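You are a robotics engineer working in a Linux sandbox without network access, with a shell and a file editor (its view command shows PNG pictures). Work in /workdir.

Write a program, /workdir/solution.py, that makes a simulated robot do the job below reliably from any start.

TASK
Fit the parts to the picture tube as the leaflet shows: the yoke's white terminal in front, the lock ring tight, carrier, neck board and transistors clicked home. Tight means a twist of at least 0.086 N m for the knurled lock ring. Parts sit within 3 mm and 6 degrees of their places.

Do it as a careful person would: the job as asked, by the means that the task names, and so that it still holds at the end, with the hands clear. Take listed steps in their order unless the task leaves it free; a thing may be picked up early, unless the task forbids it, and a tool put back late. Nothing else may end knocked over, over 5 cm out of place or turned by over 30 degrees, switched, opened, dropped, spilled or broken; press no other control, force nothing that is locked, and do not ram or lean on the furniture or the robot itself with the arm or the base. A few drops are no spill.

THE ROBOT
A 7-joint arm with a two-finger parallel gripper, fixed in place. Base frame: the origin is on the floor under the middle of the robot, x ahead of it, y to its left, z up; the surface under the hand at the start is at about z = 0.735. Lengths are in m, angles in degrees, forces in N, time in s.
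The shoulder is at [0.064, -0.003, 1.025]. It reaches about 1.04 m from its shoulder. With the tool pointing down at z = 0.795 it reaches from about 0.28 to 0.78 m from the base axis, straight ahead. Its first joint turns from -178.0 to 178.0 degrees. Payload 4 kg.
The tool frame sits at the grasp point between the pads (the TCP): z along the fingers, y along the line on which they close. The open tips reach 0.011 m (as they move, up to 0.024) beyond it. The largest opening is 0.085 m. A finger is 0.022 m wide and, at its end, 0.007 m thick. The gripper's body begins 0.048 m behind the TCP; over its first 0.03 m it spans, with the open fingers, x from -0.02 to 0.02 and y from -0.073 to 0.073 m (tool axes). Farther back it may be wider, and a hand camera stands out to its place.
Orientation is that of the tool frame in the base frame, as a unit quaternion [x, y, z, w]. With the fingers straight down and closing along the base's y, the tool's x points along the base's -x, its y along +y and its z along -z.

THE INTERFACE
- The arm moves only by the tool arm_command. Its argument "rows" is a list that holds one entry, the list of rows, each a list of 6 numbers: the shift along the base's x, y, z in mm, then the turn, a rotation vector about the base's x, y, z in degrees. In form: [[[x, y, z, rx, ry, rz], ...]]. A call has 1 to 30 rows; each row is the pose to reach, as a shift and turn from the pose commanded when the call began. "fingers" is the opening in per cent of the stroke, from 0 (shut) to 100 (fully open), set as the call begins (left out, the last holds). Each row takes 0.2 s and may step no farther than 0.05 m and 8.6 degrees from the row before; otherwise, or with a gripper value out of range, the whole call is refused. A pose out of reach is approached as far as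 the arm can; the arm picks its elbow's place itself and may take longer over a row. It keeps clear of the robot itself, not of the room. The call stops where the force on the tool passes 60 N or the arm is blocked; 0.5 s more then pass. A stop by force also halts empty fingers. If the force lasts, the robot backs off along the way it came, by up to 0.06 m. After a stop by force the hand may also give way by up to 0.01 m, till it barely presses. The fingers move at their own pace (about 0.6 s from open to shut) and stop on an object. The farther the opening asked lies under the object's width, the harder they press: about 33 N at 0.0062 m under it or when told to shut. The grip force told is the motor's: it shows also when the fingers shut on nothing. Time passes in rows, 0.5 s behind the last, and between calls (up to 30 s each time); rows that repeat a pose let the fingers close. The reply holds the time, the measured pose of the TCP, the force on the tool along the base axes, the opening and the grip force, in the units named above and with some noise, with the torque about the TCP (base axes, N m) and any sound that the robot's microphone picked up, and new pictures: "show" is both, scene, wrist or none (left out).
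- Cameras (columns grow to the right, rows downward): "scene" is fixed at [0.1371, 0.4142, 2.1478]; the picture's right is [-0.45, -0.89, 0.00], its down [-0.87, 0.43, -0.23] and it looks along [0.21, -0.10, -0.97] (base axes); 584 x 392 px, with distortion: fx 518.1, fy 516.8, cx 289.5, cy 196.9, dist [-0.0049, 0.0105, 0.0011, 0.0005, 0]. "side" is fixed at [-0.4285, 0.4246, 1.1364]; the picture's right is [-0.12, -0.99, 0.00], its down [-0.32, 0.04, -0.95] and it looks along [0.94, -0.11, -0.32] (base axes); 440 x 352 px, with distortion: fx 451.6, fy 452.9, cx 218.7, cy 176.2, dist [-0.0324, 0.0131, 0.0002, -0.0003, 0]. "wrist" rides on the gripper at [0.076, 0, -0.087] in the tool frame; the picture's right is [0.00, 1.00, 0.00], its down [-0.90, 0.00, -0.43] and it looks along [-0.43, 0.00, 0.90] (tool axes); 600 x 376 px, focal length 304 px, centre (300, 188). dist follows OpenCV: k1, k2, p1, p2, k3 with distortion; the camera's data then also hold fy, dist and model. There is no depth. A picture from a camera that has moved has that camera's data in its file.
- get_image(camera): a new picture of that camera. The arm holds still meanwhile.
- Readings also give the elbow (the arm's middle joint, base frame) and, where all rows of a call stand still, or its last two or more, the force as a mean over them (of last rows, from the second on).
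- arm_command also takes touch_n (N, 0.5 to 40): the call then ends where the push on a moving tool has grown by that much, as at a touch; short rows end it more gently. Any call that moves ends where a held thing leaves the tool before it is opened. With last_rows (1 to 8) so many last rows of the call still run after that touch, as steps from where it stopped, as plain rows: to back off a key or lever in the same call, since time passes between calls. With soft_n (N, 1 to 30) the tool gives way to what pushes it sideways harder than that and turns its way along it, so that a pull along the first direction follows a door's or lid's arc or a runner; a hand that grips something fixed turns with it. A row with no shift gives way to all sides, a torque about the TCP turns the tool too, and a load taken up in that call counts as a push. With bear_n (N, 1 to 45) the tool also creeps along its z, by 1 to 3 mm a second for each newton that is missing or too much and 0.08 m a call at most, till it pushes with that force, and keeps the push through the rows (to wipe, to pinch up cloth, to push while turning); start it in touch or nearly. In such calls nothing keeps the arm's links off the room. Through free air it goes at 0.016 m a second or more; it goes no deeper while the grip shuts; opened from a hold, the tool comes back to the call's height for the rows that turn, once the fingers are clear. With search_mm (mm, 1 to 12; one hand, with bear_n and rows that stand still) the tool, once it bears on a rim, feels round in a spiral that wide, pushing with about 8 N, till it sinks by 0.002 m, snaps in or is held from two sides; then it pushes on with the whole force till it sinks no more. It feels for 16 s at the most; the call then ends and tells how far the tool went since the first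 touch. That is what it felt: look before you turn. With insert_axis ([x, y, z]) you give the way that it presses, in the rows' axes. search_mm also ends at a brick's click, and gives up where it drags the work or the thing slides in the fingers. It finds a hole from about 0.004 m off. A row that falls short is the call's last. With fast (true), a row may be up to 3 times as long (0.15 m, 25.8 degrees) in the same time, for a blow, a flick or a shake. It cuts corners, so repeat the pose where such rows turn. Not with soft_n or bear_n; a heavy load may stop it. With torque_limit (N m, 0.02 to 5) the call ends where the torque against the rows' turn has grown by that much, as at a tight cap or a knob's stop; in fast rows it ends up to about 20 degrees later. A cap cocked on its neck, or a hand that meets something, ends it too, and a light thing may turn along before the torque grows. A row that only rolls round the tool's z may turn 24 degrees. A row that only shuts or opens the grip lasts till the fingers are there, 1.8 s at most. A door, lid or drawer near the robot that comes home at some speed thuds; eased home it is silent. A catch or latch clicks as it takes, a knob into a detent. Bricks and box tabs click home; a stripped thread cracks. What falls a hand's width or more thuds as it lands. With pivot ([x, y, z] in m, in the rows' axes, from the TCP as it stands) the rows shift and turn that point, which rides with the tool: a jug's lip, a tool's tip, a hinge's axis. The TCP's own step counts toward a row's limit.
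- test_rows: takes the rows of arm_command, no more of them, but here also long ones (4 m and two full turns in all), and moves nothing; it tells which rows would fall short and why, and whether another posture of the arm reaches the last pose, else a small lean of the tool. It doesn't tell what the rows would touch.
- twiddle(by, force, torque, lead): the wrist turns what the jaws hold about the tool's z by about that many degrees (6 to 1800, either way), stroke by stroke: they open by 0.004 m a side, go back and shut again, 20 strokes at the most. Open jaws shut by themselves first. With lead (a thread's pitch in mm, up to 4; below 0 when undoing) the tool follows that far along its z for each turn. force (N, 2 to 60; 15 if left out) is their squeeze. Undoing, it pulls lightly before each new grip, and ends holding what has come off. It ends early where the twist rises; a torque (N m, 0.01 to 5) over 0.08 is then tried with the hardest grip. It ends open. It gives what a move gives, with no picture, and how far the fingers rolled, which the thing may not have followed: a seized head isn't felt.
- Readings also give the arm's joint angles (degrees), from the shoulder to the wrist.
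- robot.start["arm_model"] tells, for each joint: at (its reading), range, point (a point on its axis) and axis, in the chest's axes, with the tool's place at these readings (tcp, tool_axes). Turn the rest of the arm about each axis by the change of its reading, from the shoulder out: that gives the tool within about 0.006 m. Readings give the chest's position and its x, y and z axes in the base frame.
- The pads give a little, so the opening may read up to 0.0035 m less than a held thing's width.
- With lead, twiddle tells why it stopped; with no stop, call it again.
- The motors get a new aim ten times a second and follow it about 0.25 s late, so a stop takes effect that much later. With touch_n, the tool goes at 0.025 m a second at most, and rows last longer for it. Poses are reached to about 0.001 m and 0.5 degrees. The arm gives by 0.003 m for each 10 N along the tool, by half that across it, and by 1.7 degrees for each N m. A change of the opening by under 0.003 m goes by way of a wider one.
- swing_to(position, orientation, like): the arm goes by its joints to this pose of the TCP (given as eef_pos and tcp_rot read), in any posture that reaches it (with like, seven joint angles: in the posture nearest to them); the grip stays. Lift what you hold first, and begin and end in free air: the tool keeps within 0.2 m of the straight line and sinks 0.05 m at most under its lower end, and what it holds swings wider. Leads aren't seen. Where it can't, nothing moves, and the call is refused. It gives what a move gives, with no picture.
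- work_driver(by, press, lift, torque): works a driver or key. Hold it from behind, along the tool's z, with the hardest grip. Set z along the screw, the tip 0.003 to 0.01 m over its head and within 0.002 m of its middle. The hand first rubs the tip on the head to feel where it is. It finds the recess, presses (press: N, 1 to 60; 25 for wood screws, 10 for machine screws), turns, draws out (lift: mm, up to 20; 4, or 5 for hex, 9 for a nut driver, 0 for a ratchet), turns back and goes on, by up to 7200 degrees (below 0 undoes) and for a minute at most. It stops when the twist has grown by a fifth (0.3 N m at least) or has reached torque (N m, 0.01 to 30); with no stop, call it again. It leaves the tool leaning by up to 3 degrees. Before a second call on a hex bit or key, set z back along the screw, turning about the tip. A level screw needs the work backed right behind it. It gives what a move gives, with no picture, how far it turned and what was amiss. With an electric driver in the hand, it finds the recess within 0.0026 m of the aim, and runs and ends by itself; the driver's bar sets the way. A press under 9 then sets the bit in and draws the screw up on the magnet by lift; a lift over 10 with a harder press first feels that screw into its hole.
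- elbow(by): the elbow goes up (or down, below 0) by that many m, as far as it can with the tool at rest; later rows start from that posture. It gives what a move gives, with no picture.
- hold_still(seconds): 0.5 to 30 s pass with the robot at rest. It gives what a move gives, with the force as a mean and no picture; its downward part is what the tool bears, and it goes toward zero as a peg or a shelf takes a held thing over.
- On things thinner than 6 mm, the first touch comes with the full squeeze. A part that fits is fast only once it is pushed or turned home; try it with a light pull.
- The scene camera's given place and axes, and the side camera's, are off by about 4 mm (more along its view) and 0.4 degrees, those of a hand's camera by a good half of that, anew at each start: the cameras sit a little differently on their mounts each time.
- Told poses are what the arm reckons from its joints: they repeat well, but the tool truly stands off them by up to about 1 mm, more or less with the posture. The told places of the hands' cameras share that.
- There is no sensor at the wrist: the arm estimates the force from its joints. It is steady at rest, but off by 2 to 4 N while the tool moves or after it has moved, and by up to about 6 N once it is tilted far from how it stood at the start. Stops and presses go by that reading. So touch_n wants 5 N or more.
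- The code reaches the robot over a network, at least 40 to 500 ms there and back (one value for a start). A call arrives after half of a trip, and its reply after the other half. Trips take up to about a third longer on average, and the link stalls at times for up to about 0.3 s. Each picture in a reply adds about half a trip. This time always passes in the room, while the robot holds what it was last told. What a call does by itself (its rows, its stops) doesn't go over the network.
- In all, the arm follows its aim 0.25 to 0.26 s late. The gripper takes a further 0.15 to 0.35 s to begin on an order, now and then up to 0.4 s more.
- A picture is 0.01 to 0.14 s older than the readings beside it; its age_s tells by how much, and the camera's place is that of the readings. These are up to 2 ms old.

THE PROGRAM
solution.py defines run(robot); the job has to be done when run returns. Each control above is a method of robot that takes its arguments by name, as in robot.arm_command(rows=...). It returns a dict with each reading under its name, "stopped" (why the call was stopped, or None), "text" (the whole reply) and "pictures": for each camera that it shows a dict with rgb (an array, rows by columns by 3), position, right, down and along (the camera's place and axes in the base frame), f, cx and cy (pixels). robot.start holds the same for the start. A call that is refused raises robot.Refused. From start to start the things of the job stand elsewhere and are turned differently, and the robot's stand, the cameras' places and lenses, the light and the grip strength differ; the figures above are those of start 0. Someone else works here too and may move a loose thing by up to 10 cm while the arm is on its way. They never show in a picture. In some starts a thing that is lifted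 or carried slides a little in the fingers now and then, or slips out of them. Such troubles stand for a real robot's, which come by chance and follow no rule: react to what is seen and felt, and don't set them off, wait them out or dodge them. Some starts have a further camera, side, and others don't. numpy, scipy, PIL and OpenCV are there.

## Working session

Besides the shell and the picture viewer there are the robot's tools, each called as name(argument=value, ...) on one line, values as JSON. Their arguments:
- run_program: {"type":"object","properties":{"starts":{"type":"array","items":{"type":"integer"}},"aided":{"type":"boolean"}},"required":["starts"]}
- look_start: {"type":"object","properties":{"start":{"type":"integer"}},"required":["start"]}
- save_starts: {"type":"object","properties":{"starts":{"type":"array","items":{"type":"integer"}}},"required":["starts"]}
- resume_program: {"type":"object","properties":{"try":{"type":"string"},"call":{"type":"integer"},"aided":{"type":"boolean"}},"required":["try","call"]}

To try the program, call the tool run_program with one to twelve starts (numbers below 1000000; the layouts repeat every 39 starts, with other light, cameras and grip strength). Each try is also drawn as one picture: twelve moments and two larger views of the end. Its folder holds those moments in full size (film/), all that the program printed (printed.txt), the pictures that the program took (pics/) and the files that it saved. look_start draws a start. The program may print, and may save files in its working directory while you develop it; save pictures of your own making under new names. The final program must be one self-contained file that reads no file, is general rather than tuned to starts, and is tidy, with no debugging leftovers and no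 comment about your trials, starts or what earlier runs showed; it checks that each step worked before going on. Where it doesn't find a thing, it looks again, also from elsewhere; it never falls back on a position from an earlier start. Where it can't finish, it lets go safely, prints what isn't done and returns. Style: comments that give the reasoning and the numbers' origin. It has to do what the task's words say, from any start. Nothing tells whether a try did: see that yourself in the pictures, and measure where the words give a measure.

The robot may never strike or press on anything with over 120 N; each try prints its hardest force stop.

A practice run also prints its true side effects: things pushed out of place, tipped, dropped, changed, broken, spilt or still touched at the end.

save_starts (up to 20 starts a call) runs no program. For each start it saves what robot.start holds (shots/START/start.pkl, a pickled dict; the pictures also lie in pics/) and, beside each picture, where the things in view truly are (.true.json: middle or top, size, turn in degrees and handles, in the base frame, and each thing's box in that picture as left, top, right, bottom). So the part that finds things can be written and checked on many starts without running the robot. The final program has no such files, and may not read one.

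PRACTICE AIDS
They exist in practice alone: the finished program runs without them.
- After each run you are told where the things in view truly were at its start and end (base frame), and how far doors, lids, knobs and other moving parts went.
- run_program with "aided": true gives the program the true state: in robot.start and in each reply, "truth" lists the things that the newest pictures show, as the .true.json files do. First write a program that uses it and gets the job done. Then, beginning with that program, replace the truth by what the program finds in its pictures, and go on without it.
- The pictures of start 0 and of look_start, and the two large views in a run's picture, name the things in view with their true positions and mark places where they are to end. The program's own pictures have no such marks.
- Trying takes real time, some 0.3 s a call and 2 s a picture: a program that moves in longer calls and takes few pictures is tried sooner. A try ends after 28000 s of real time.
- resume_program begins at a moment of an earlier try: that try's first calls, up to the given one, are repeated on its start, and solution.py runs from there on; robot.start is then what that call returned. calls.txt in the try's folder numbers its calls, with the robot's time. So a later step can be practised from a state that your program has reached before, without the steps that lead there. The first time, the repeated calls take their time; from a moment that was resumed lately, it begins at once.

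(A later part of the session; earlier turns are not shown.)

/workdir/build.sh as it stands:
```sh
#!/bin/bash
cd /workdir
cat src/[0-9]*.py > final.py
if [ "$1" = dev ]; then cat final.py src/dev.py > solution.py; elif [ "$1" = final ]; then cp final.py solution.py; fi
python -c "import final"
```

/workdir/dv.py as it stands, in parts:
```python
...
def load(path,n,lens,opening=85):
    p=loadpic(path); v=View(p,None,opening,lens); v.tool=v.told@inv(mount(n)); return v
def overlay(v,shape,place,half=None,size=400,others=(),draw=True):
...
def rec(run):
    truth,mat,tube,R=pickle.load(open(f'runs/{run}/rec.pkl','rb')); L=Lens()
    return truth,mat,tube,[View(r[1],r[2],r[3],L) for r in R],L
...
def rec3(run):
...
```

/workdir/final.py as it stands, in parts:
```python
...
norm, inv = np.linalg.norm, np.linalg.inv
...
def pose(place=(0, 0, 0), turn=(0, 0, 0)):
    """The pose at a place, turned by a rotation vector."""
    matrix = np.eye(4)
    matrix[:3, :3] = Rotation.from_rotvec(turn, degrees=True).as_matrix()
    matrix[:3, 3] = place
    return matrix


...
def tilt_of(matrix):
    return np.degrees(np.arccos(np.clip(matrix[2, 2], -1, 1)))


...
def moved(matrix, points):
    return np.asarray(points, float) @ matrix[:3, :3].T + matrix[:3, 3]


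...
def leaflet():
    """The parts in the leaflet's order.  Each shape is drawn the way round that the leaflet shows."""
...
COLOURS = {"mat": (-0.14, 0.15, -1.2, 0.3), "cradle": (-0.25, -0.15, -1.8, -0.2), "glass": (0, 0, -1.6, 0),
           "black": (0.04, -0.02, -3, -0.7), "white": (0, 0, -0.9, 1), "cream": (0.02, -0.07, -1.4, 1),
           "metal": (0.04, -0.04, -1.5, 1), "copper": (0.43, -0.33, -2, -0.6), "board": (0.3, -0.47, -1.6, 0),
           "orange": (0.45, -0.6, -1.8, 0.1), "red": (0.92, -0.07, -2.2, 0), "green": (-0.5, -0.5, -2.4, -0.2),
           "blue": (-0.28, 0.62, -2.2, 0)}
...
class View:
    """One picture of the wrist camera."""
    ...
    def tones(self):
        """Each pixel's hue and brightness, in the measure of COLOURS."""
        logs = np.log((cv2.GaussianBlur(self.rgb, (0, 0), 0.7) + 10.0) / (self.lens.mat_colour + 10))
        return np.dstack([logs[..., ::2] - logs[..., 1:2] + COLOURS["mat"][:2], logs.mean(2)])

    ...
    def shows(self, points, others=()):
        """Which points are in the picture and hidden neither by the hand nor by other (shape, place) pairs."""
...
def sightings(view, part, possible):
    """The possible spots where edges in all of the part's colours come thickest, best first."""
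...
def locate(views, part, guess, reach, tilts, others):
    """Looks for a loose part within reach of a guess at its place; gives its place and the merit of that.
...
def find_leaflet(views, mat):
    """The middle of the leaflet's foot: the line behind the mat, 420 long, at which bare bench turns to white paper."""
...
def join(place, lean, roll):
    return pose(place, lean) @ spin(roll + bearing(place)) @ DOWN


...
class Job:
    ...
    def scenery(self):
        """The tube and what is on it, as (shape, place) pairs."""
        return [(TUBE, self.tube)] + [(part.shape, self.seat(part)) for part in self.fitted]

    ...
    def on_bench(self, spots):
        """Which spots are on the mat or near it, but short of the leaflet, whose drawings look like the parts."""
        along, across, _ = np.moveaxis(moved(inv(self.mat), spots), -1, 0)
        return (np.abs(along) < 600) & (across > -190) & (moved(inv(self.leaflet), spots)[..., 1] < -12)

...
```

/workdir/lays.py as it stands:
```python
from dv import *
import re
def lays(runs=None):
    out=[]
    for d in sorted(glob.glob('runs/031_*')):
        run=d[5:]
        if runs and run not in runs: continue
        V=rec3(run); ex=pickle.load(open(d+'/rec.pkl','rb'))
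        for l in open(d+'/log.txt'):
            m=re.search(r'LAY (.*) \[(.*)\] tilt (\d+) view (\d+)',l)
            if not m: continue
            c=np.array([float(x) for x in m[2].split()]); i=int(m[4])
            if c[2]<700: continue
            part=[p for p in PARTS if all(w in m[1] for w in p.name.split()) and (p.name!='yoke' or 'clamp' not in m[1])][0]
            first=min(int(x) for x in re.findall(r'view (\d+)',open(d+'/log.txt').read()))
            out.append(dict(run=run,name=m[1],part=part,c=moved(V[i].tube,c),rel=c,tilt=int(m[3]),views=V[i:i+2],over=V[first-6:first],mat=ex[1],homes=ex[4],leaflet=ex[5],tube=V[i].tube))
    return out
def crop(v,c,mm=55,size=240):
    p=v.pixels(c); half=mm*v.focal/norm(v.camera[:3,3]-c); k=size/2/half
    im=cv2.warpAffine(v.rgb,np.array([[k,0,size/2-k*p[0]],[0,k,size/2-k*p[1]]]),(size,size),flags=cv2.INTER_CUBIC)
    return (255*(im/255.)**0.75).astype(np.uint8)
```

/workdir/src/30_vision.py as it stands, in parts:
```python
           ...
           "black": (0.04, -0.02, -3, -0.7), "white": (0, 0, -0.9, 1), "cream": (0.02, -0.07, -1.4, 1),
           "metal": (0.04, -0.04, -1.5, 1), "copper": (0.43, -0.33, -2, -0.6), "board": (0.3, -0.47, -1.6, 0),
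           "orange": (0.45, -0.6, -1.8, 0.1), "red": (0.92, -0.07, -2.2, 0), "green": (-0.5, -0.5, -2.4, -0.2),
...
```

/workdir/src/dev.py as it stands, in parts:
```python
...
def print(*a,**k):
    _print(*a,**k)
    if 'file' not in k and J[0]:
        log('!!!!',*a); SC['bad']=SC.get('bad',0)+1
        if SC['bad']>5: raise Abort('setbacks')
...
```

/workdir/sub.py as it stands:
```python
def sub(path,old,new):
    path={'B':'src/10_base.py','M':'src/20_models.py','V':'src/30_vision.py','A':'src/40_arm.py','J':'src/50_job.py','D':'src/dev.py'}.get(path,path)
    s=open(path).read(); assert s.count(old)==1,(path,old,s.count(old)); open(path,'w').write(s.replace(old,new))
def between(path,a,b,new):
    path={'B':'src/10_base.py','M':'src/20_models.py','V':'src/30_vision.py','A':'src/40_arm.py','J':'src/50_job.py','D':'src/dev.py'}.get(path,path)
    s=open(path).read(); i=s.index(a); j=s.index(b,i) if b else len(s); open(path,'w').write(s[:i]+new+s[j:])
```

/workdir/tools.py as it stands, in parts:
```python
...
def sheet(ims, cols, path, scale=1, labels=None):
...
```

```bash
cd /workdir; sed -n 1,320p src/50_job*
```

```text
# --------------------------------------------------------------------------------------------- job

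HIGH = 1030  # at this height of the TCP a held part clears the finished tube (981) by 13 or more
SPARE = 12  # how much wider than a part the fingers open round it
FLAT = [3, 3, 0.01, 0.01, 0.01, 3]  # the spread of a thing that stands on a known level
# Spots in the tube's frame for the camera to look straight down on.  From 380 up it takes in 750 x 290
# clear of the fingers, so the first three cover the mat; the others see round the tube and behind it.
MAT_SPOTS = (-270, -90), (260, -170), (300, -20)
TUBE_SPOTS = (130, 20), (0, -130), (-130, 20)

Plan = namedtuple("Plan", "cost tool width cover")


class Job:
    def __init__(self, robot):
        self.robot, self.arm, self.parts = robot, Arm(robot), leaflet()
        self.mat = self.tube = self.leaflet = None
        self.places = {}  # where each part was last seen, unless it is held or fitted
        self.homes = {}  # where the parts with a holder were laid out
        self.strays = set()  # parts that were dropped or moved, and may lie anyhow
        self.shunned = []  # poses of the tool at which a grip has failed
        self.fitted = []
        # The held part's pose in the tool's frame, now and when it was gripped, its place before, the grip's width.
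        self.held = self.gripped = self.lay = self.width = None

    # ---- what is where

    def over(self, x, y, z, heading=90, lean=0):
        """A pose of the tool in the tube's frame."""
        return self.tube @ pose((x, y, z), (0, 0, heading)) @ pose(turn=(0, -lean, 0)) @ DOWN

    def seat(self, part):
        return self.tube @ pose(part.seat)

    def rest(self, part):
        """Where the part is let go: its seat, or the start of its thread."""
        return raised(self.seat(part), part.thread)

    def tilts(self, part):
        """The tilts to look for a part at from afar.  As laid out it is at most propped up on the mat's edge."""
        return part.tilts if part in self.strays else [] if part.holder else part.tilts[:1]

    def note(self, part, place):
        """Notes where a loose part is, and with it where its holder is."""
        self.places[part] = place
        if part.holder and part not in self.strays and as_laid_out(part, place):
            self.homes[part] = place

    def scenery(self):
        """The tube and what is on it, as (shape, place) pairs."""
        return [(TUBE, self.tube)] + [(part.shape, self.seat(part)) for part in self.fitted]

    def obstacles(self, part):
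        """What the hand must keep off while it handles this part, each with a margin for how well it is known."""
        return ([(TUBE, self.tube, 1.5), (FUNNEL, self.tube, 2), (LEAFLET, self.leaflet @ pose(turn=(-30, 0, 0)), 5),
                 (MAT_SHAPE, self.mat, 0.7), (TABLE, self.mat, 0.7)]
                + [(other.shape, self.seat(other), 0.7) for other in self.fitted]
                + [(other.holder, home, 0.7) for other, home in self.homes.items()]
                + [(other.shape, place, 3.5) for other, place in self.places.items() if other is not part])

    def clear(self, tool, openings, part):
        """Whether the hand can come down to this pose at each of these openings."""
        points = moved(tool, np.concatenate([hand_points(opening) for opening in openings]))
        return all(shape.gap(moved(inv(place), points)).min() >= margin for shape, place, margin in self.obstacles(part))

    def entry(self, part):
        """The height under which the part's foot is round the neck or in its socket."""
        return part.seat[2] + 6 if part.seat[2] > NECK_TOP else NECK_TOP

    def threaded(self, part, place):
        """Whether the part is on its way down to its seat, or on it."""
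        off = moved(inv(self.seat(part)), place[:3, 3])
        return norm(off[:2]) < 6 and off[2] > -6 and place[2, 3] < self.entry(part)

    # ---- looking

    def travel(self, goal, **options):
        """Goes straight to a pose close by; to any other up, across above everything, and down."""
        arm = self.arm
        far = norm((goal - arm.aim)[:2, 3]) > 25 or norm(turn_of(goal @ inv(arm.aim))) > 25
        # Past a lean of 25 the camera or a finger hangs lower than a held part, by 1 mm a degree at most.
        height = HIGH + max(lean_of(arm.aim) - 25, lean_of(goal) - 25, 0)
        if not (far and arm.wound_up):
            with suppress(OutOfReach):
                return arm.move(*[at_least(tool, height) for tool in (arm.aim, goal) if far], goal, **options)
        # The arm's posture is in the way.  A swing gives it a fresh one, but may sink by 50 as it goes.
        with suppress(OutOfReach):
            arm.move(at_least(arm.aim, height + 50))
        arm.swing(within_reach(at_least(goal, height + 50)))
        arm.move(goal, **options)

    def overlook(self, spot, roll):
        """The lowest pose over a spot, 70 or more above it and fingers down, in which the hand has 20 to spare."""
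        tools = (within_reach(join((*spot[:2], z), (0, 0, 0), roll)) for z in np.arange(spot[2] + 70, HIGH + 100, 20))
        return next(tool for tool in tools if tool[2, 3] > HIGH or self.clear(raised(tool, -20), [70, 85], None))

    def look_from(self, tool, **options):
        self.travel(tool, look=True, **options)
        return self.arm.view()

    def begin(self):
        """Finds mat and tube, calibrates the wrist camera on the tube and looks the parts over."""
        arm, scene = self.arm, self.robot.start["pictures"]["scene"]
        arm.move(at_least(arm.aim, 1050), opening=85)
        asides = [40, -80]
        while not (views := self.find_tube(scene)):
            if not asides:
                raise Setback("the tube was not found")
            arm.move(spin(asides.pop(0)) @ arm.aim)  # the arm may have stood in the overhead camera's way
            scene = self.robot.get_image(camera="scene")["pictures"]["scene"]
        overhead = self.look_down(MAT_SPOTS)
        self.mat = fit(overhead, MAT_SHAPE, self.mat, [20, 20, 0.01, 0.01, 0.01, 2], self.scenery(), (25, 20, 12, 6, 3, 2))
        self.leaflet = find_leaflet(views + overhead, self.mat)
        self.take_stock(overhead)

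    def find_tube(self, scene):
        """Goes over the mat that the overhead picture shows; gives the views of the tube if they all agree on it."""
        arm = self.arm
        self.mat, contrast = find_mat(scene)
        if contrast < 0.1:
            return None
        self.tube = self.mat @ pose((0, 55, 0))  # a first guess: the middle of the mat's far part
        arm.swing(within_reach(self.over(0, 0, 1070)))
        arm.lens = Lens()
        views = [arm.view()]
        bare = moved(self.mat, grid(steps(120, 10), np.arange(-150, -60, 10), [MAT]))
        arm.lens.mat_colour = np.median(lookup(views[0].rgb, views[0].pixels(bare)), 0)
        if not self.spot_tube(views[0]):
            return None
        for tool in [self.over(0, 0, 1000, heading) for heading in (0, 90, 180)] + [self.over(0, -70, 1010)]:
            arm.move(tool, look=True)
            views.append(arm.view())
        self.tube = calibrate(views, self.tube)
        return views if merit(views, TUBE, self.tube) > 0.45 and norm(arm.lens.offset[:3, 3]) < 15 else None

    def spot_tube(self, view):
        """Looks for the tube within 120 and 30 degrees of where it is thought to be; tells whether it is there."""
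        seeds, others = [self.tube @ spin(yaw) for yaw in steps(30, 3)], self.scenery()[1:]
        starts = scan([view], TUBE, seeds, grid(steps(120, 4), steps(120, 4), [0]), 4, others)
        # Height and tilt are left free to judge it by, as the camera may not be calibrated yet.
        place, score = best_fit([view], TUBE, starts[:3], [3, 3, 5, 1, 1, 3], others)
        if score > 0.3:
            self.tube = fit([view], TUBE, pose(moved(place, TUBE.middle) * [1, 1, 0], (0, 0, yaw_of(place))), FLAT, others)
        return score > 0.3

    def track(self, view, others=()):
        """Keeps up with the tube, which stands loose.  Once the board is on, it is the nearer landmark."""
        board = next((part for part in self.fitted if part.shape is BOARD), None)
        shape, place = (BOARD, self.seat(board)) if board else (TUBE, self.tube)
        others = [thing for thing in [*self.scenery(), *others] if thing[0] is not shape]
        found, score = best_fit([view], shape, [place], FLAT, others)
        if score < LIKELY:
            for heading in (90, 0, 180):
                if self.spot_tube(self.look_from(self.over(0, -40, 1070, heading))):
                    raise Setback("the tube has been moved")
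            raise Setback("the tube was not found")
        # One view, with a part in the way, can be 1.5 off.  The calibration is better, so it takes more to overrule it.
        shifted = norm((found - place)[:2, 3]) > 2 or abs(yaw_of(inv(place) @ found)) > 1.5
        if board or shifted and score > merit([view], shape, place, others) + 0.15:
            self.tube = found @ inv(place) @ self.tube

    def look_down(self, spots):
        """Views straight down on the spots.  The camera looks 25.5 degrees inward, which this lean undoes."""
        tools = [within_reach(self.over(x, y - 31, HIGH, 90, 25.5)) for x, y in spots]
        return [self.look_from(tool, opening=85) for tool in tools if norm(to_wrist(tool)[:2]) > 100]

    def on_bench(self, spots):
        """Which spots are on the mat or near it, but short of the leaflet, whose drawings look like the parts."""
        along, across, _ = np.moveaxis(moved(inv(self.mat), spots), -1, 0)
        return (np.abs(along) < 600) & (across > -190) & (moved(inv(self.leaflet), spots)[..., 1] < -12)

    def take_stock(self, views):
        """Notes where the loose parts are."""
        def possible(spots):
            return self.on_bench(spots) & (np.abs(moved(inv(self.tube), spots)[..., :2]) > (108, 90)).any(-1)

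        self.places = {}
        for part, place in census(views, self.parts[len(self.fitted):], self.tilts, self.scenery(), possible).items():
            self.note(part, place)

    def leads(self, part):
        """Places to try for a part: where it was, where it is in a new look round, then anything like it anywhere."""
        if part in self.places:
            yield self.places[part]
        self.strays.add(part)
        views = self.look_down(MAT_SPOTS)
        self.take_stock(views)
        taken = [moved(place, other.shape.middle) for other, place in self.places.items()]
        if part in self.places:
            yield self.places[part]
        views += self.look_down(TUBE_SPOTS)

        def possible(spots):
            return self.on_bench(spots) & np.all([norm((spots - spot)[..., :2], axis=-1) > 25 for spot in taken], 0)

        for _ in range(4):
            for place in census(views, [part], self.tilts, self.scenery(), possible).values():
                taken.append(moved(place, part.shape.middle))
                yield place

    def another_view(self, views, spot):
        """Adds the view of a spot from the side that is farthest from all the views so far."""
        def novelty(roll):
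            return min(abs(roll - split(view.tool)[1]) for view in views)

        views.append(self.look_from(self.overlook(spot, max((0, -80, 80), key=novelty)), opening=85))

    def find_mark(self, part, place, views):
        """The place with the part's turn put beyond doubt; gloss or the neck can hide a mark from one side."""
        while part.marked:
            turned, lead = best_turn(views, part, place, part.period / 2, self.scenery())
            if lead > 2.5 or len(views) > 2:
                return turned
            self.another_view(views, place[:3, 3])
        return place

    def look_at(self, part, guess, views):
        """The part's place from close views, of which the last is new; None if the part is not there."""
        tilts, others = part.tilts, self.scenery()
        for reach in (10, 50):
            place, score = locate(views[-1:], part, guess, reach, tilts, others)
            if score > LIKELY + 0.05 * (reach > 10):
                break
        else:
            return None
        if norm((moved(place, part.shape.middle) - moved(guess, part.shape.middle))[:2]) > 15:
            del views[:-1]  # it has been moved since
            self.strays.add(part)
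        elif len(views) > 1:
            place = guess
        # Unless it stands as laid out, it takes two sides to tell its height and tilt.
        if len(views) == 1 and not as_laid_out(part, place):
            self.another_view(views, place[:3, 3])
        if len(views) > 1:
            place, score = locate(views, part, place, 6, tilts, others)
        return self.find_mark(part, place, views) if score > LIKELY else None

    def in_hand(self, view, part):
        """Measures how the part sits in the fingers; it may have slid along them, or turned or nodded between them."""
        shape, others, expected = part.shape, self.scenery(), view.tool @ self.held
        shifts = grid(steps(4, 0.5), steps(2, 0.5), [0]) @ view.tool[:3, :3].T
        starts = [expected, *scan([view], shape, [expected], shifts, 0.5, others)]
        place, score = best_fit([view], shape, starts, part.spread(1, 0.3, 1, 2), others)
        # Slides are reckoned from the grip, so that errors do not add up.
        pads = view.tool @ pose((0, 0, fingertip(self.width) - 4))
        origin = view.tool @ self.gripped @ spin(yaw_of(inv(self.gripped) @ self.held) * bool(part.marked))
        seeds = [pads @ pose(turn=(0, nod, 0)) @ inv(pads) @ origin @ spin(yaw)
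                 for nod in steps(24, 6) for yaw in (steps(12, 6) if part.angular else [0])]
        shifts = grid(steps(6, 1), steps(2, 1), np.arange(-3, 9)) @ view.tool[:3, :3].T
        slid, worth = best_fit([view], shape, scan([view], shape, seeds, shifts, 1, others)[:3], part.spread(2, 2, 5, 8), others)
        # One view tells little about depth, least of a small part, so a slide or a nod must fit clearly better.
        if worth > score + 3.5 / shape.size:
            place, score = slid, worth
        if part.marked and mark_of(view, shape, place, others)[1].sum() > 7:
            place, _ = best_turn([view], part, place, 30, others)
        if score > LIKELY:
            self.held = inv(view.tool) @ place
        return score > LIKELY

    def on_tube(self, part, views, least):
        """The part's place on its seat or stuck above it; None if it is not there."""
        shape, seat, others = part.shape, self.seat(part), self.scenery()
        place, score = best_fit(views, shape, [seat], part.spread(0.5, 0.5, 1, 3), others)
        seeds = [seat @ spin(yaw) for yaw in (steps(24, 6) if part.angular else [0])]
        starts = scan(views[-1:], shape, seeds, grid([0], [0], np.arange(0, self.entry(part) - part.seat[2] + 2)), 1, others)
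        stuck, worth = best_fit(views, shape, starts[:2], part.spread(1, 2, 5, 8), others)
        if worth > score + 0.1:
            place, score = stuck, worth
        return self.find_mark(part, place, views) if score > least else None

    def inspect(self, part, lift=0, least=LIKELY):
        """Looks at the part on the tube and notes its place there, if any; tells whether it is this far over its seat."""
        height, views = max(NECK_TOP, part.seat[2] + part.shape.high[2]) + 36, []
        self.places.pop(part, None)
        # The first look is at the lug or tab head on, or past the neck at the terminal; a second settles any doubt.
        for heading in (0, 60) if part.shape in (YOKE, CLAMP) else (90, 30):
            views.append(self.look_from(self.over(*part.seat[:2], height, heading), opening=70))
            self.track(views[-1], [(part.shape, raised(self.seat(part), lift))])
            if (place := self.on_tube(part, views, least)) is None:
                self.strays.add(part)
                return False
            goal = raised(self.seat(part), lift)
            off = inv(goal) @ place
            # The task allows 3 and 6 degrees; the rest is left for the picture's own error.
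            level = norm(off[:3, 3]) < 2.2 and tilt_of(off) < 4
            self.places[part] = goal @ spin(yaw_of(off)) if level else place
            if level and abs(wrap(yaw_of(off), part.period or 1)) < 4.5:
                return True
        return False

    # ---- planning

    def landing(self, part, held, width, target, period):
        """The tool's pose from which a part so held is left on a target; None if the hand has no room there.

        The part can be left in any turn of its period.  Where the palm would meet the neck or the fingertips
        the ring below, it is let go a little early and slides the rest.
        """
        aloft = target[2, 3] > 800
        way_down = self.entry(part) + 12 - target[2, 3] if aloft else 50
        tools = sorted((target @ spin(turn) @ inv(held) for turn in range(0, 360, period or 15)), key=lambda tool: abs(split(tool)[1]))
        tools = [tool for tool in tools if reachable(tool) and reachable(raised(tool, way_down))]
        tools = tools[:3] if aloft else tools  # round the neck there is the same room on all sides
        fingers = pose((0, held[1, 3], 0))  # they are wherever the part is, up to 2 off the hand's middle
        for drop, tool in product(np.arange(0, 0.5 if part.clicks else 12, 0.5), tools):
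            if self.clear(raised(tool @ fingers, drop), [width], part):
                return raised(tool, drop)
        return None

    def plan(self, part, place):
        """The best way to grip the part at this place; None if there is none."""
        best, threaded = None, self.threaded(part, place)
        for cost, cover, grip, lean, tips, aside in ways_to_hold(part):
            if best and cost + LEAN_COST * abs(lean) >= best.cost:
                break
            held = inv(hold(grip, lean, tips, aside))
            tool = place @ inv(held)
            # Fingers that do not close on the level push the part along before they have it.
```

```bash
cd /workdir; sed -n 320,640p src/50_job*
```

```text
            # Fingers that do not close on the level push the part along before they have it.
            cost += (LEAN_COST * max(abs(lean), lean_of(tool)) + 40 * abs(tool[2, 1])
                     + norm(turn_of(tool @ inv(self.arm.aim))) / 15 + sum(30 * alike(tool, bad) for bad in self.shunned))
            if (not best or cost < best.cost) and not pinches(part, held, grip.width) \
                    and reachable(tool) and reachable(raised(tool, 20)) \
                    and self.clear(tool, [grip.width, grip.width + SPARE], part):
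                # A grip that will not do on the tube costs a second one, and a third if it can't stand the part up.
                direct = (abs(lean) <= 20 or part.angular) and (threaded or self.landing(
                    part, held, grip.width, self.rest(part), part.period) is not None)
                stands = abs(lean) <= 60 and moved(inv(held), hand_points(grip.width))[:, 2].min() > 1.4
                cost += 0 if direct else 40 if stands else 80
                if not best or cost < best.cost:
                    best = Plan(cost, tool, grip.width, cover)
        return best

    # ---- handling

    def hover(self, part, place, tool):
        """A pose above a grip, square to its closing axis, with the fingertips over all that stands round."""
        top = self.entry(part) + 30 if self.threaded(part, place) else 802
        up = unit(np.array([0, 0, 1]) - tool[2, 1] * tool[:3, 1])
        return pose(up * max(20, (top - moved(tool, (0, 0, 24))[2]) / up[2])) @ tool

    def close_in(self, part, place):
        """Goes over a place and looks again till the plan holds; None if the part is not there or can't be gripped."""
        views, last = [], None  # last is the plan that the newest view was taken for
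        for _ in range(6):
            self.note(part, place)
            plan = self.plan(part, place)
            if plan and (self.threaded(part, place) or last and last.width == plan.width and alike(last.tool, plan.tool)):
                return plan
            if plan and (views or lean_of(plan.tool) < 21):
                tool, opening, last = self.hover(part, place, plan.tool), plan.width + SPARE, plan
            elif not views:  # a tilt seen from afar is too unsure to lean the hand for
                tool, opening = self.overlook(moved(place, part.shape.middle), 0), 85
            else:
                break
            views.append(self.look_from(within_reach(tool), opening=opening))
            if (place := self.look_at(part, place, views)) is None:
                break
        del self.places[part]
        return None

    def fetch(self, part):
        arm = self.arm
        plan = next(filter(None, (self.close_in(part, place) for place in self.leads(part))), None)
        if not plan:
            raise Setback("it was not found where the hand can get at it")
        tool, self.width, self.lay = plan.tool, plan.width, self.places.pop(part)
        above = self.hover(part, self.lay, tool)
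        if not reachable(above):
            above = raised(tool, 20)
        self.travel(above, opening=self.width + SPARE)
        arm.settle(above)
        # A ring that lies flat is only caught with the fingertips bearing on the ground; 2.3 lower makes that 4 N.
        touched = arm.feel((tool - above)[:3, 3] - [0, 0, 2.3 * (plan.cover < 3)], 8)
        if not touched or arm.tool[2, 3] < tool[2, 3] + 2:
            arm.set_fingers(0)
        # The pads give by up to 3.5.  Fingers that met something on their way down are still open.
        if not -5.5 < arm.opening - self.width < 2.5:
            self.shunned.append(tool)
            self.release(part)
            raise Setback("the fingers did not close on it")
        # The pads centre the part between them, so only the tool's other two misses stay in the grip.
        self.held = self.gripped = inv(tool @ pose(moved(inv(tool), arm.tool[:3, 3]) * [1, 0, 1])) @ self.lay
        if not self.threaded(part, self.lay):
            arm.move(raised(arm.aim, 20), step=5)

    def release(self, part):
        """Opens the fingers and draws them up.  Between two transistors there is only room for a crack."""
        arm = self.arm
        cramped = self.held is not None and part.angular and not self.clear(raised(arm.tool, 3), [self.width + SPARE], part)
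        arm.set_fingers(self.width + (1.5 if cramped else SPARE - 2))
        self.held = None
        arm.move(raised(arm.aim, 20), step=10)

    def resting_places(self, part):
        """Where to leave the held part, with the period of each place: its holder, upright on the mat, or as it lay."""
        if part in self.homes:
            yield self.homes[part], part.period
        spots = moved(self.mat, grid(steps(380, 20), steps(140, 20), [MAT]))
        room = np.min([shape.gap(moved(inv(place), spots + [0, 0, 8])) for shape, place, _ in self.obstacles(part)
                       if shape not in (MAT_SHAPE, TABLE)], 0)
        # It wants 80 of room all round, and to be 400 to 580 from the shoulder, where the hand can lean any way.
        faults = np.maximum(80 - room, 0) * 2 + np.maximum(np.abs(norm((spots - SHOULDER)[:, :2], axis=1) - 490) - 90, 0)
        spots = spots[np.argsort(faults + norm(spots - self.arm.aim[:3, 3], axis=1) / 20)[:10]]
        if part.stands:
            yield from ((pose(spot), 0) for spot in spots)
        # With its top 70 degrees off the way to the robot, a hand leaning from there may have its camera up or down.
        for spot, turn in product(spots, (110, -110, 180)):
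            lying = spin(bearing(spot) + turn - np.degrees(np.arctan2(*self.lay[1::-1, 2]))) @ self.lay
            yield pose(spot - [*moved(lying, part.shape.middle)[:2], part.shape.foot(lying)]) @ lying, 360

    def set_down(self, part):
        """Leaves the held part where it can be gripped anew."""
        arm = self.arm
        for target, period in self.resting_places(part):
            if (tool := self.landing(part, self.held, self.width, raised(target, 0.5), period)) is None:
                continue
            self.in_hand(self.look_from(raised(tool, 50)), part)
            if (tool := self.landing(part, self.held, self.width, raised(target, 0.5), period)) is None:
                continue
            self.travel(raised(tool, 50))
            arm.settle(raised(tool, 50))
            arm.feel((0, 0, -51.5), 8)
            left = arm.tool @ self.held
            self.places[part] = raised(left, target[2, 3] - left[2, 3])
            return self.release(part)
        # Nothing suits this grip, so the part is laid down as it hangs.
        self.travel(join(target[:3, 3] + [0, 0, 110], (0, 0, 0), 0))
        arm.feel((0, 0, -110), 8)
        self.release(part)

    def line_up(self, part):
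        """Brings the held part over its seat; gives the pose to go down to, or None if this grip will not do."""
        arm, settled = self.arm, False
        for look in range(4):
            tool = self.landing(part, self.held, self.width, self.rest(part), part.period)
            if tool is None:
                return None
            if self.threaded(part, arm.tool @ self.held):
                above = raised(tool, arm.aim[2, 3] - tool[2, 3])
            elif lean_of(inv(self.held)) > 27 and not part.angular:
                return None  # the camera would see too little of it to thread it on
            else:
                # 12 over the entry leaves room for the part to have slid down in the fingers.
                above = raised(tool, self.entry(part) + 12 - (tool @ self.held)[2, 3])
            settled = look and norm((above - arm.tool)[:3, 3]) < 2 and norm(turn_of(above @ inv(arm.tool))) < 3
            self.travel(above, look=not settled)
            if settled or look == 3:
                arm.settle(above)
                return tool
            view = arm.view()
            if not self.in_hand(view, part):
                return None
            self.track(view, [(part.shape, view.tool @ self.held)])

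    def push_home(self, part, tool, search):
        """Lowers the held part till the tool is at this pose; tells whether it got there, with a click if one is due."""
        arm, clicks = self.arm, self.arm.clicks

        def held_up():
            return arm.clicks == clicks and arm.tool[2, 3] > tool[2, 3] + 2.5

        # A click takes up to 10 N, for which the arm gives by 3.
        stuck = arm.feel((0, 0, tool[2, 3] - arm.tool[2, 3] - 4 * part.clicks), 10) and held_up()
        if arm.opening < self.width - 7:
            raise Setback("it slipped out")
        if stuck and search:
            arm.send([arm.aim] * 3, bear_n=12, search_mm=4, insert_axis=[0, 0, -1])
            arm.aim, stuck = arm.tool.copy(), held_up()
        if stuck or not part.clicks:
            return not stuck
        if arm.clicks == clicks:
            arm.feel((0, 0, -7), 20)
        if arm.clicks > clicks and arm.aim[2, 3] > tool[2, 3] - 3:  # the click can stop the push 2 short of home
            arm.feel((0, 0, tool[2, 3] - arm.aim[2, 3] - 4), 15)
        return arm.clicks > clicks

    def deliver(self, part):
        """Takes the held part to its seat and lets go of it there."""
        arm = self.arm
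        for attempt in range(4):
            tool = self.line_up(part)
            if tool is None:
                break
            if self.push_home(part, tool, search=attempt or part.clicks):
                if part.marked:
                    self.square_up(part)
                return self.release(part)
            arm.move(raised(arm.tool, 8), step=4)
        if self.threaded(part, arm.tool @ self.held):
            arm.feel((0, 0, self.entry(part) + 12 - (arm.tool @ self.held)[2, 3]), 10)
        self.set_down(part)
        raise Setback("it needs a new grip")

    def square_up(self, part):
        """Turns the held part about the neck, if it has turned in the fingers on its way down."""
        view = self.arm.view()
        self.in_hand(view, part)
        seat = self.seat(part)
        off = wrap(yaw_of(inv(seat) @ view.tool @ self.held), part.period)
        goal = seat @ spin(-off) @ inv(seat) @ self.arm.aim
        if abs(off) > 1.5 and reachable(goal):
            self.arm.move(goal)

    def descend(self, tool, by):
        """Brings the open fingers straight down round a part on the neck."""
        self.travel(raised(tool, by), opening=self.width + SPARE)
        self.arm.settle(raised(tool, by))
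        self.arm.feel((0, 0, -by), 8)

    def screw(self, part, way):
        """Works the lock ring down (1) or up (-1); tells whether it came tight at the end of its thread.

        Tight is 0.2 N m, twice what is asked, in the first degrees of a stroke.  The hand drifts off the ring in
        a long twiddle, so for each half turn (1 mm of thread) it is set back to where joint 7 has room for one.
        """
        arm, height, self.width = self.arm, self.places[part][2, 3] - part.seat[2], 42
        seated = join(self.seat(part)[:3, 3] + [0, 0, 4 + fingertip(self.width)], (0, 0, 0), 90 * way)
        self.descend(raised(seated, height), 35)
        for _ in range(12):
            tool = raised(seated, np.clip(height, 0, part.thread))
            arm.move(tool)
            arm.settle(tool)
            turned, stopped = arm.twist(180 * way, 0.2 if way > 0 else 0.5)
            height -= way * turned / 180
            # A stroke ends with the fingers open round the ring, unless they missed it or it has come off.
            on_ring, fast = arm.opening > self.width + 6, stopped and turned < 15
            if fast or not on_ring or height > part.thread + 0.5:
                break
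        self.release(part)
        arm.move(raised(arm.aim, 60))
        return on_ring and fast and height < 1.5

    def tighten(self, part):
        """Screws the lock ring home; tells whether it is tight there.  If not, it is run back up for a new start."""
        for _ in range(3):
            self.inspect(part, part.thread)
            if part not in self.places or self.places[part][2, 3] > self.rest(part)[2, 3] + 2.5:
                return False
            tight = self.screw(part, 1)
            if self.inspect(part) and tight:
                return True
            if part in self.places:
                self.screw(part, -1)
        return False

    def straighten(self, ring, twin):
        """A magnet ring that lands askew on another may have knocked that askew too; then both are turned as one."""
        arm, seat = self.arm, self.seat(ring)
        views = [self.look_from(self.over(0, 0, NECK_TOP + 36, heading), opening=70) for heading in (0, 45, 90)]
        place, _ = best_turn(views, ring, seat, 30, [*self.scenery()[:-1], (twin.shape, self.places[twin])])
        if abs(yaw_of(inv(seat) @ place)) > 3:
            self.width, back = 42, seat @ inv(place)
            self.descend(place @ hold(Grip(90, self.width, 0, 0), 0, 0.8, 0), 50)
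            arm.set_fingers(0)
            arm.move(back @ arm.aim)
            self.release(twin)
            self.places[twin] = back @ self.places[twin]

    def recover(self, part):
        """Frees the hand after a setback, unless it still holds the part; tells whether the part fell into place."""
        arm, on_twin = self.arm, self.fitted and self.fitted[-1].shape is part.shape
        if self.held is not None and arm.opening < self.width - 7:
            self.held = None
            self.release(part)
        if on_twin and part in self.places and self.threaded(part, self.places[part]):
            self.straighten(self.fitted[-1], part)
        if self.held is not None or part in self.places or norm((arm.tool - self.seat(part))[:2, 3]) > 60:
            return False
        # On the tube a ring can't be told from its twin, and what is bare there can score up to 0.3 for other parts.
        if on_twin:
            self.take_stock(self.look_down(MAT_SPOTS + TUBE_SPOTS))
        return part not in self.places and self.inspect(part, part.thread, 0.3) and not (part.clicks or part.thread)

    def install(self, part):
        """Fits a part and sees that it sits right; after a setback it finds out where the part is and goes on."""
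        for attempt in range(10):
            try:
                if attempt and self.recover(part):
                    break
                if self.held is None:
                    self.fetch(part)
                self.deliver(part)
                if self.tighten(part) if part.thread else self.inspect(part):
                    break
                raise Setback("it does not sit right")
            except Setback as setback:
                print(f"{part.name}: {setback}")
                self.strays.add(part)
        else:
            raise Setback("ten attempts failed")
        del self.places[part]
        self.fitted.append(part)

    def leave(self):
        """Puts down whatever is held and takes the hand well above the tube and toward the robot."""
        if self.held is not None:
            self.set_down(self.parts[len(self.fitted)])
        if self.tube is not None:
            self.travel(self.over(0, -130, 1060))


def run(robot):
    job = Job(robot)
    try:
        job.begin()
        for part in job.parts:
            job.install(part)
    except Setback as setback:
        print(f"Stopped: {setback}. Not done:", ", ".join(part.name for part in job.parts[len(job.fitted):]))
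    try:
        job.leave()
    except Setback as setback:
        print(f"The hand is not clear: {setback}")
```

```bash
cd /workdir; cat > tmp/e.py <<'E'
from sub import *
sub('M' if False else 'V','"metal": (0.04, -0.04, -1.5, 1)','"metal": (-0.01, 0.02, -1.5, 1)')
E
PYTHONPATH=. python tmp/e.py; ./build.sh dev; time OMP_NUM_THREADS=1 python evcen0.py
```

```text
017_start10 skip ['begin', 'begin', 'begin', 'begin', 'begin', 'survey', 'survey', 'survey', 'look_at']; 031_start11 14s; 031_start13 15s; 013_start19 skip; 013_start23 skip; 031_start27 16s; 013_start29 skip; 016_start32 skip ['begin', 'begin', 'begin', 'begin', 'begin', 'survey', 'survey', 'survey', 'approach']; 013_start36 skip; 013_start4 skip; 031_start5 17s; 016_start15 skip ['begin', 'begin', 'begin', 'begin', 'begin', 'survey', 'survey', 'survey', 'approach']; 031_start0 16s; 017_start25 skip ['begin', 'begin', 'begin', 'begin', 'begin', 'survey', 'survey', 'survey', 'look_at']; 024_start43 29s MISSING ['clamp'] BAD []
; 026_start45 18s; 018_start55 skip ['begin', 'begin', 'begin', 'begin', 'begin', 'survey', 'survey', 'survey', 'look_at']; 024_start58 24s MISSING [] BAD [('clamp', 6)]
; 024_start62 24s; 024_start67 19s MISSING [] BAD [('clamp', 10)]
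; 019_start69 17s; 018_start72 skip ['begin', 'begin', 'begin', 'begin', 'begin', 'survey', 'survey', 'survey', 'look_at']; 018_start73 skip ['begin', 'begin', 'begin', 'begin', 'begin', 'survey', 'survey', 'survey', 'look_at']; 024_start74 15s; 024_start75 17s; 018_start77 skip ['begin', 'begin', 'begin', 'begin', 'begin', 'survey', 'survey', 'survey', 'look_at']; 026_start49 20s; 026_start84 18s MISSING [] BAD [('clamp', 11)]
; 026_start88 18s; 026_start90 19s; 026_start95 18s; 030_start100 24s; 030_start101 18s; 030_start104 24s; 030_start107 24s; 030_start109 17s; 030_start114 16s; 031_start2 17s; 031_start20 14s; 031_start8 15s
real	4m32.814s
user	8m32.498s
sys	0m6.883s
```

```bash
cd /workdir; cat > tmp/t60.py <<'E'
from dv import *
import final,sys
from lays import crop
run=sys.argv[1]
V=rec3(run); truth,mat,tube=pickle.load(open(f'runs/{run}/rec.pkl','rb'))[:3]
over=[v for v in V[:9] if v.tag=='look_down'][:3]
j=Job.__new__(Job); j.parts=leaflet(); j.tube,j.mat=over[0].tube,mat; j.leaflet=find_leaflet(V[:8],mat)
j.places={}; j.homes={}; j.strays=set(); j.fitted=[]
p=j.parts[1]; t=[t for t in truth if 'clamp' in t['name']][0]; c=moved(V[0].fix,np.array(t['centre'])*1000); print(t, moved(inv(mat),c))
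def possible(spots): return j.on_bench(spots) & (np.abs(moved(inv(j.tube), spots)[..., :2]) > (108, 90)).any(-1)
ims=[]
for v in over:
    S=sightings(v,p,possible)[:12]; print([round(norm((s-c)[:2])) for s in S], v.shows(c[None]))
    ims.append(crop(v,c))
    for s in S:
        if norm((s-c)[:2])<30:
            for tl in ([],[28]):
                pl,sc=locate([v],p,pose(s-p.shape.middle),30,tl,j.scenery()); print(tl,sc,pl is not None and (moved(pl,p.shape.middle)-c,tilt_of(pl),possible(moved(pl,[p.shape.middle]))))
                if pl is not None: ims.append(overlay(v,p.shape,pl,size=240))
sheet(ims,5,'tmp/o.png')
E
PYTHONPATH=. python tmp/t60.py 024_start43
```

```text
Traceback (most recent call last):
  File "/workdir/tmp/t60.py", line 1, in <module>
    from dv import *
  File "/workdir/dv.py", line 1, in <module>
    from final import *
  File "/workdir/final.py", line 14, in <module>
    import cv2
ModuleNotFoundError: No module named 'cv2'
```

View /workdir/tmp/o.png

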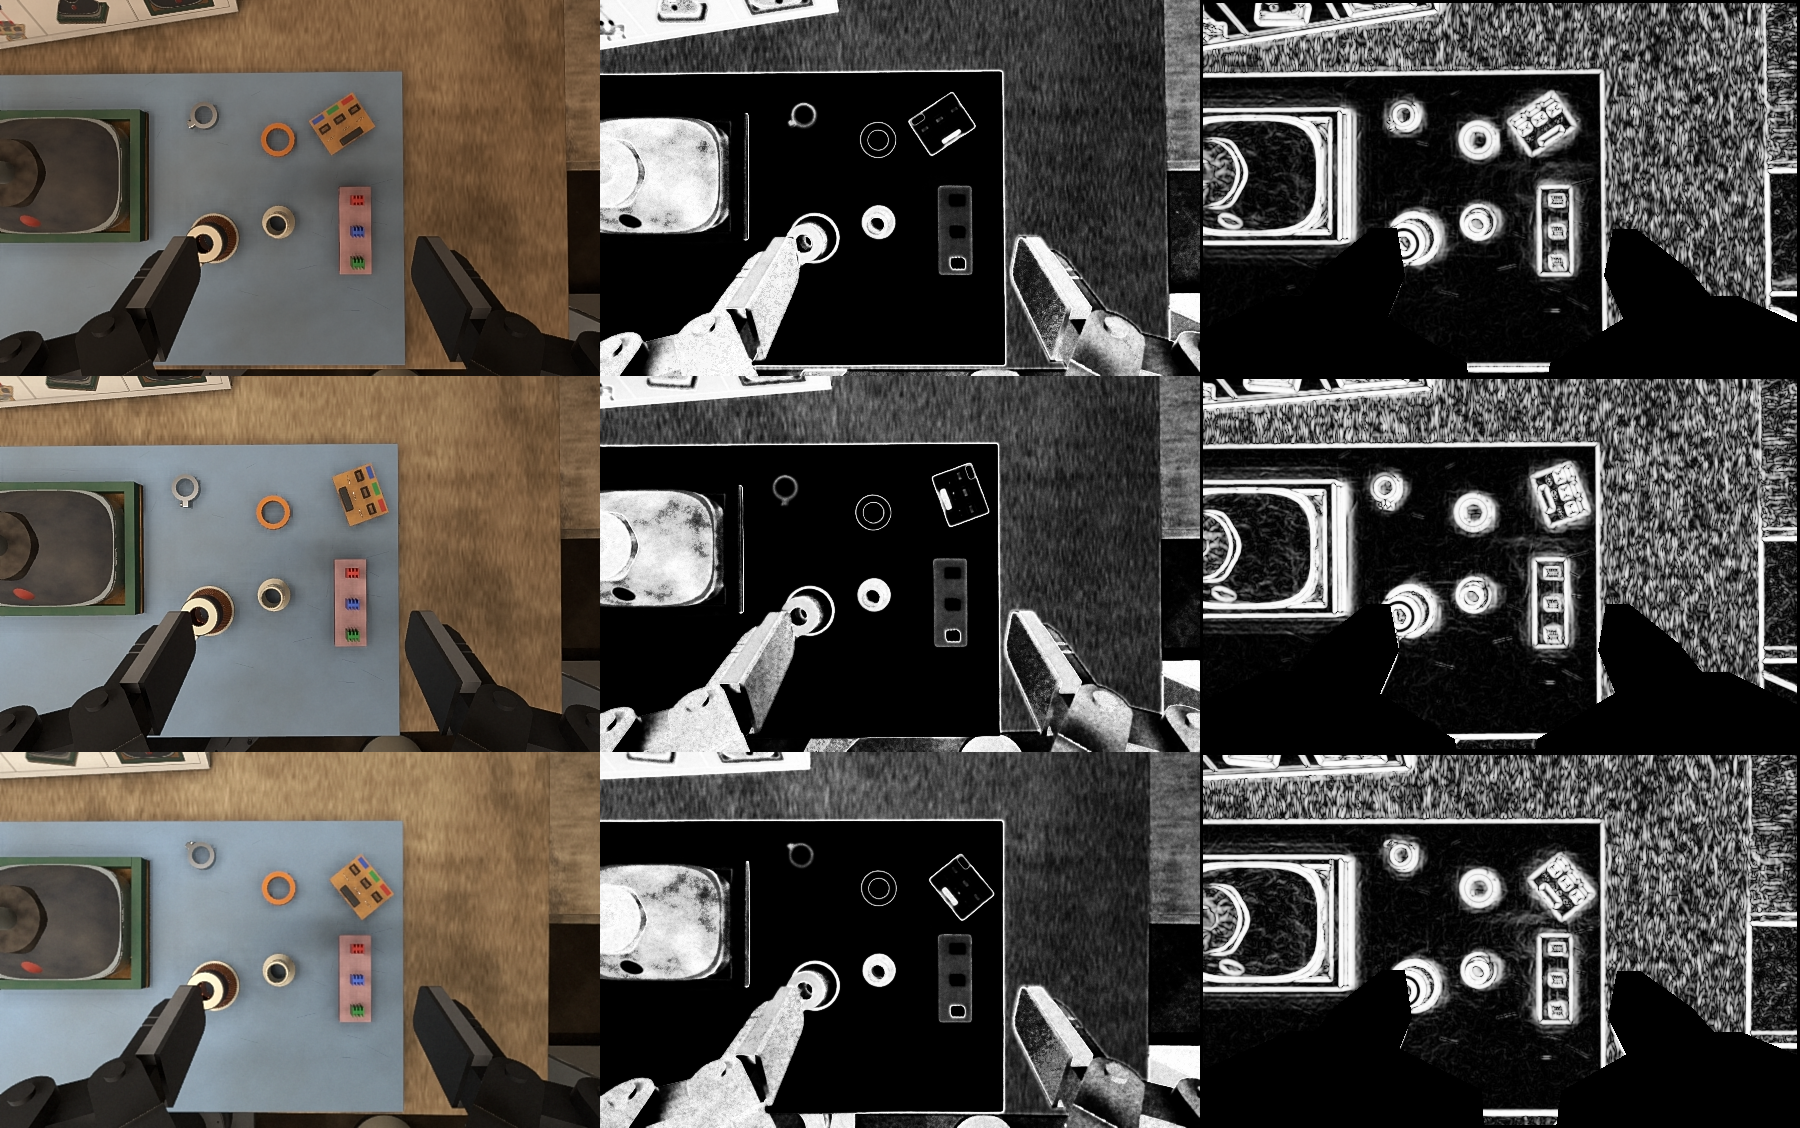

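```bash
cd /workdir; cat > py <<'E'
#!/bin/bash
cd /workdir; OMP_NUM_THREADS=1 PYTHONPATH=/workdir:$PYTHONPATH python "$@"
E
chmod +x py; ./py tmp/t60.py 024_start43
```

```text
{'name': 'yoke clamp', 'centre': [0.693, 0.118, 0.748], 'size': [0.042, 0.032, 0.01], 'yaw': -179.0, 'tilt': 26, 'foot_top_z': [0.732, 0.764]} [438.06  22.23 748.06]
[682, 838, 859, 677, 874, 756, 607, 517, 580, 673, 411, 323] [False]
[173, 269, 4, 560, 550, 121, 98, 202, 84, 152, 232, 126] [ True]
[] 0.11094026937179588 (array([ 6.24, -1.47,  2.95]), np.float64(1.2663509647306462e-05), array([ True]))
[28] 0.16665461092832587 (array([0.64, 3.5 , 6.18]), np.float64(28.634573712653783), array([ True]))
[175, 255, 2, 121, 109, 161, 201, 513, 310, 274, 465, 390] [ True]
[] 0.16130401541306724 (array([ 6.8 , -1.05,  2.95]), np.float64(2.2669257917249843e-05), array([ True]))
[28] 0.16130401541306724 (array([ 6.8 , -1.05,  2.95]), np.float64(2.2669257917249843e-05), array([ True]))
```

View /workdir/tmp/o.png

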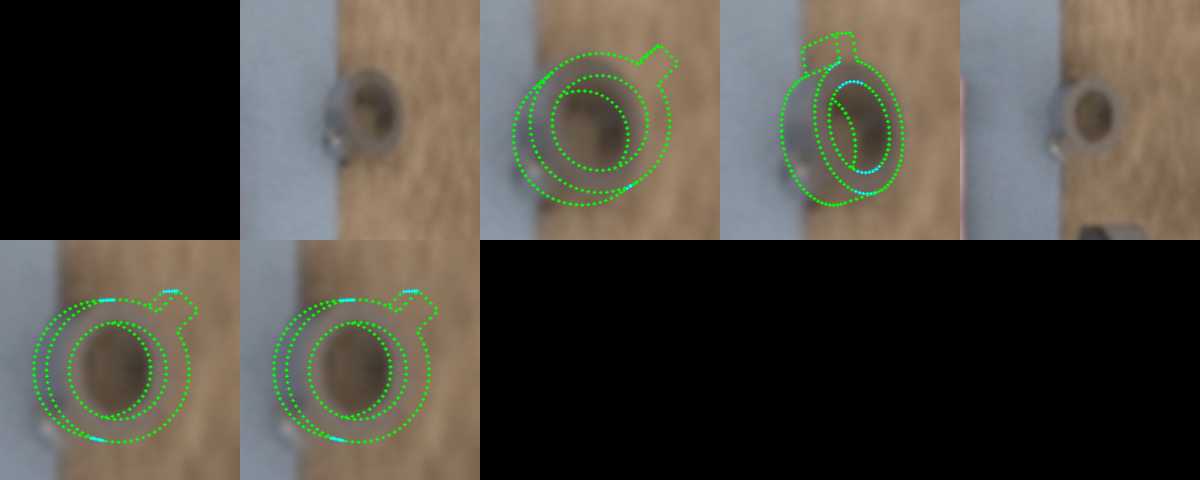

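```bash
cd /workdir; cat > tmp/t61.py <<'E'
from dv import *
import final,sys
from multiprocessing import Pool
runs=[d[5:] for d in sorted(glob.glob('runs/02[46]_*')+glob.glob('runs/031*'))]
OPT=[((-0.01,0.02),0),((0.02,-0.02),0),((0.02,-0.02),0.04),((0.03,-0.03),0.07),((0.0,0.0),0.05)]
TOL=[0]
def likeness(self, colour):
    if colour not in self.maps:
        *hue, darkest, brightest = COLOURS[colour]
        hue, chroma, light = np.array(hue), self.tones[..., :2], self.tones[..., 2]
        strength = np.clip(chroma @ hue / (hue @ hue + 1e-6), 0.6, 1.5)
        off = norm(chroma - strength[..., None] * hue, axis=2) / (0.1 + 0.1 * norm(hue)+TOL[0]*(colour=='metal'))
        beyond = np.maximum(np.maximum(darkest - light, light - brightest), 0) / 0.2
        suits = np.exp(-(off ** 2 + beyond ** 2) / 2).astype(np.float32)
        if colour != "mat": suits *= np.minimum(suits / (self.likeness("mat") + 1e-3), 1) ** 2
        self.maps[colour] = suits
    return self.maps[colour]
View.likeness=likeness
def one(run):
    V=rec3(run); truth,mat,tube=pickle.load(open(f'runs/{run}/rec.pkl','rb'))[:3]
    over=[v for v in V[:9] if v.tag=='look_down'][:3]
    j=Job.__new__(Job); j.parts=leaflet(); j.tube,j.mat=over[0].tube,mat; j.leaflet=find_leaflet(V[:8],mat); j.fitted=[]
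    p=j.parts[1]; t=[t for t in truth if 'clamp' in t['name']][0]; c=moved(V[0].fix,np.array(t['centre'])*1000)
    def possible(spots): return j.on_bench(spots) & (np.abs(moved(inv(j.tube), spots)[..., :2]) > (108, 90)).any(-1)
    out=[]
    for h,tol in OPT:
        COLOURS['metal']=(*h,-1.5,1); TOL[0]=tol; best=(0,99)
        for v in over:
            v.maps.pop('metal',None)
            S=sightings(v,p,possible)[:30]; k=next((k for k,s in enumerate(S) if norm((s-c)[:2])<25),99)
            if k<99:
                pl,sc=locate([v],p,pose(S[k]-p.shape.middle),30,[28] if t['tilt']>5 else [],j.scenery())
                if (k<7,sc)>(best[1]<7,best[0]): best=(sc,k)
        out.append(f'{best[0]:.2f}/{best[1]:<2d}')
    return f"{run:14s} t{t['tilt']:2d} "+'  '.join(out)
if __name__=='__main__': print('\n'.join(Pool(2).map(one,runs,1)))
E
./py tmp/t61.py; cat t32.py
```

```text
024_start43    t26 0.17/2   0.24/2   0.27/2   0.26/2   0.26/2 
024_start45    t32 0.28/2   0.32/2   0.38/2   0.35/2   0.38/2 
024_start49    t35 0.25/2   0.29/2   0.31/2   0.32/2   0.31/2 
024_start58    t 0 0.54/2   0.45/2   0.53/2   0.54/3   0.54/2 
024_start62    t 0 0.51/2   0.51/2   0.51/2   0.51/2   0.51/2 
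024_start67    t24 0.25/2   0.36/2   0.44/2   0.44/2   0.41/2 
024_start74    t 0 0.54/2   0.54/2   0.54/2   0.55/2   0.54/2 
024_start75    t 0 0.64/2   0.61/2   0.64/2   0.66/2   0.66/2 
026_start45    t32 0.35/2   0.32/2   0.39/2   0.43/2   0.43/2 
026_start49    t35 0.25/3   0.32/2   0.35/2   0.35/2   0.34/2 
026_start84    t32 0.22/2   0.26/2   0.35/2   0.34/2   0.34/2 
026_start88    t35 0.26/2   0.34/2   0.41/2   0.38/2   0.41/2 
026_start90    t 0 0.67/2   0.66/2   0.66/2   0.66/2   0.66/2 
026_start95    t 0 0.60/2   0.30/15  0.49/14  0.56/17  0.60/3 
031_start0     t 0 0.68/2   0.56/2   0.67/2   0.68/3   0.68/2 
031_start11    t 0 0.68/2   0.68/2   0.68/2   0.68/2   0.68/2 
031_start13    t 0 0.74/2   0.64/2   0.74/2   0.74/12  0.74/2 
031_start2     t 0 0.68/2   0.68/2   0.68/2   0.68/2   0.68/2 
031_start20    t 0 0.69/2   0.42/4   0.66/4   0.69/12  0.69/2 
031_start27    t 0 0.72/0   0.72/2   0.72/2   0.72/2   0.72/1 
031_start5     t 0 0.69/2   0.69/2   0.69/2   0.69/2   0.69/2 
031_start8     t 0 0.68/2   0.52/4   0.58/2   0.65/4   0.68/2 
from dv import *
import sys
for run in sys.argv[1:]:
    V=rec3(run)
    for k,v in enumerate(V):
        if v.tag!='close_in' or v.place is None: continue
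        t0=time.time()
        pl,sc=locate([v],v.part,v.place,10,[],v.scenery)
        if sc>0.6: continue
        p2,s2=locate([v],v.part,v.place,10,[30,95],v.scenery)
        tp,t=true_place(v,near=v.place)
        print(run,k,v.part.name,round(sc,2),round(s2,2),'tilt',round(tilt_of(p2)),'z',round(p2[2,3],1),'true',t and t['tilt'],f'{time.time()-t0:.0f}s','<<<' if s2>sc+1e-6 else '')
```

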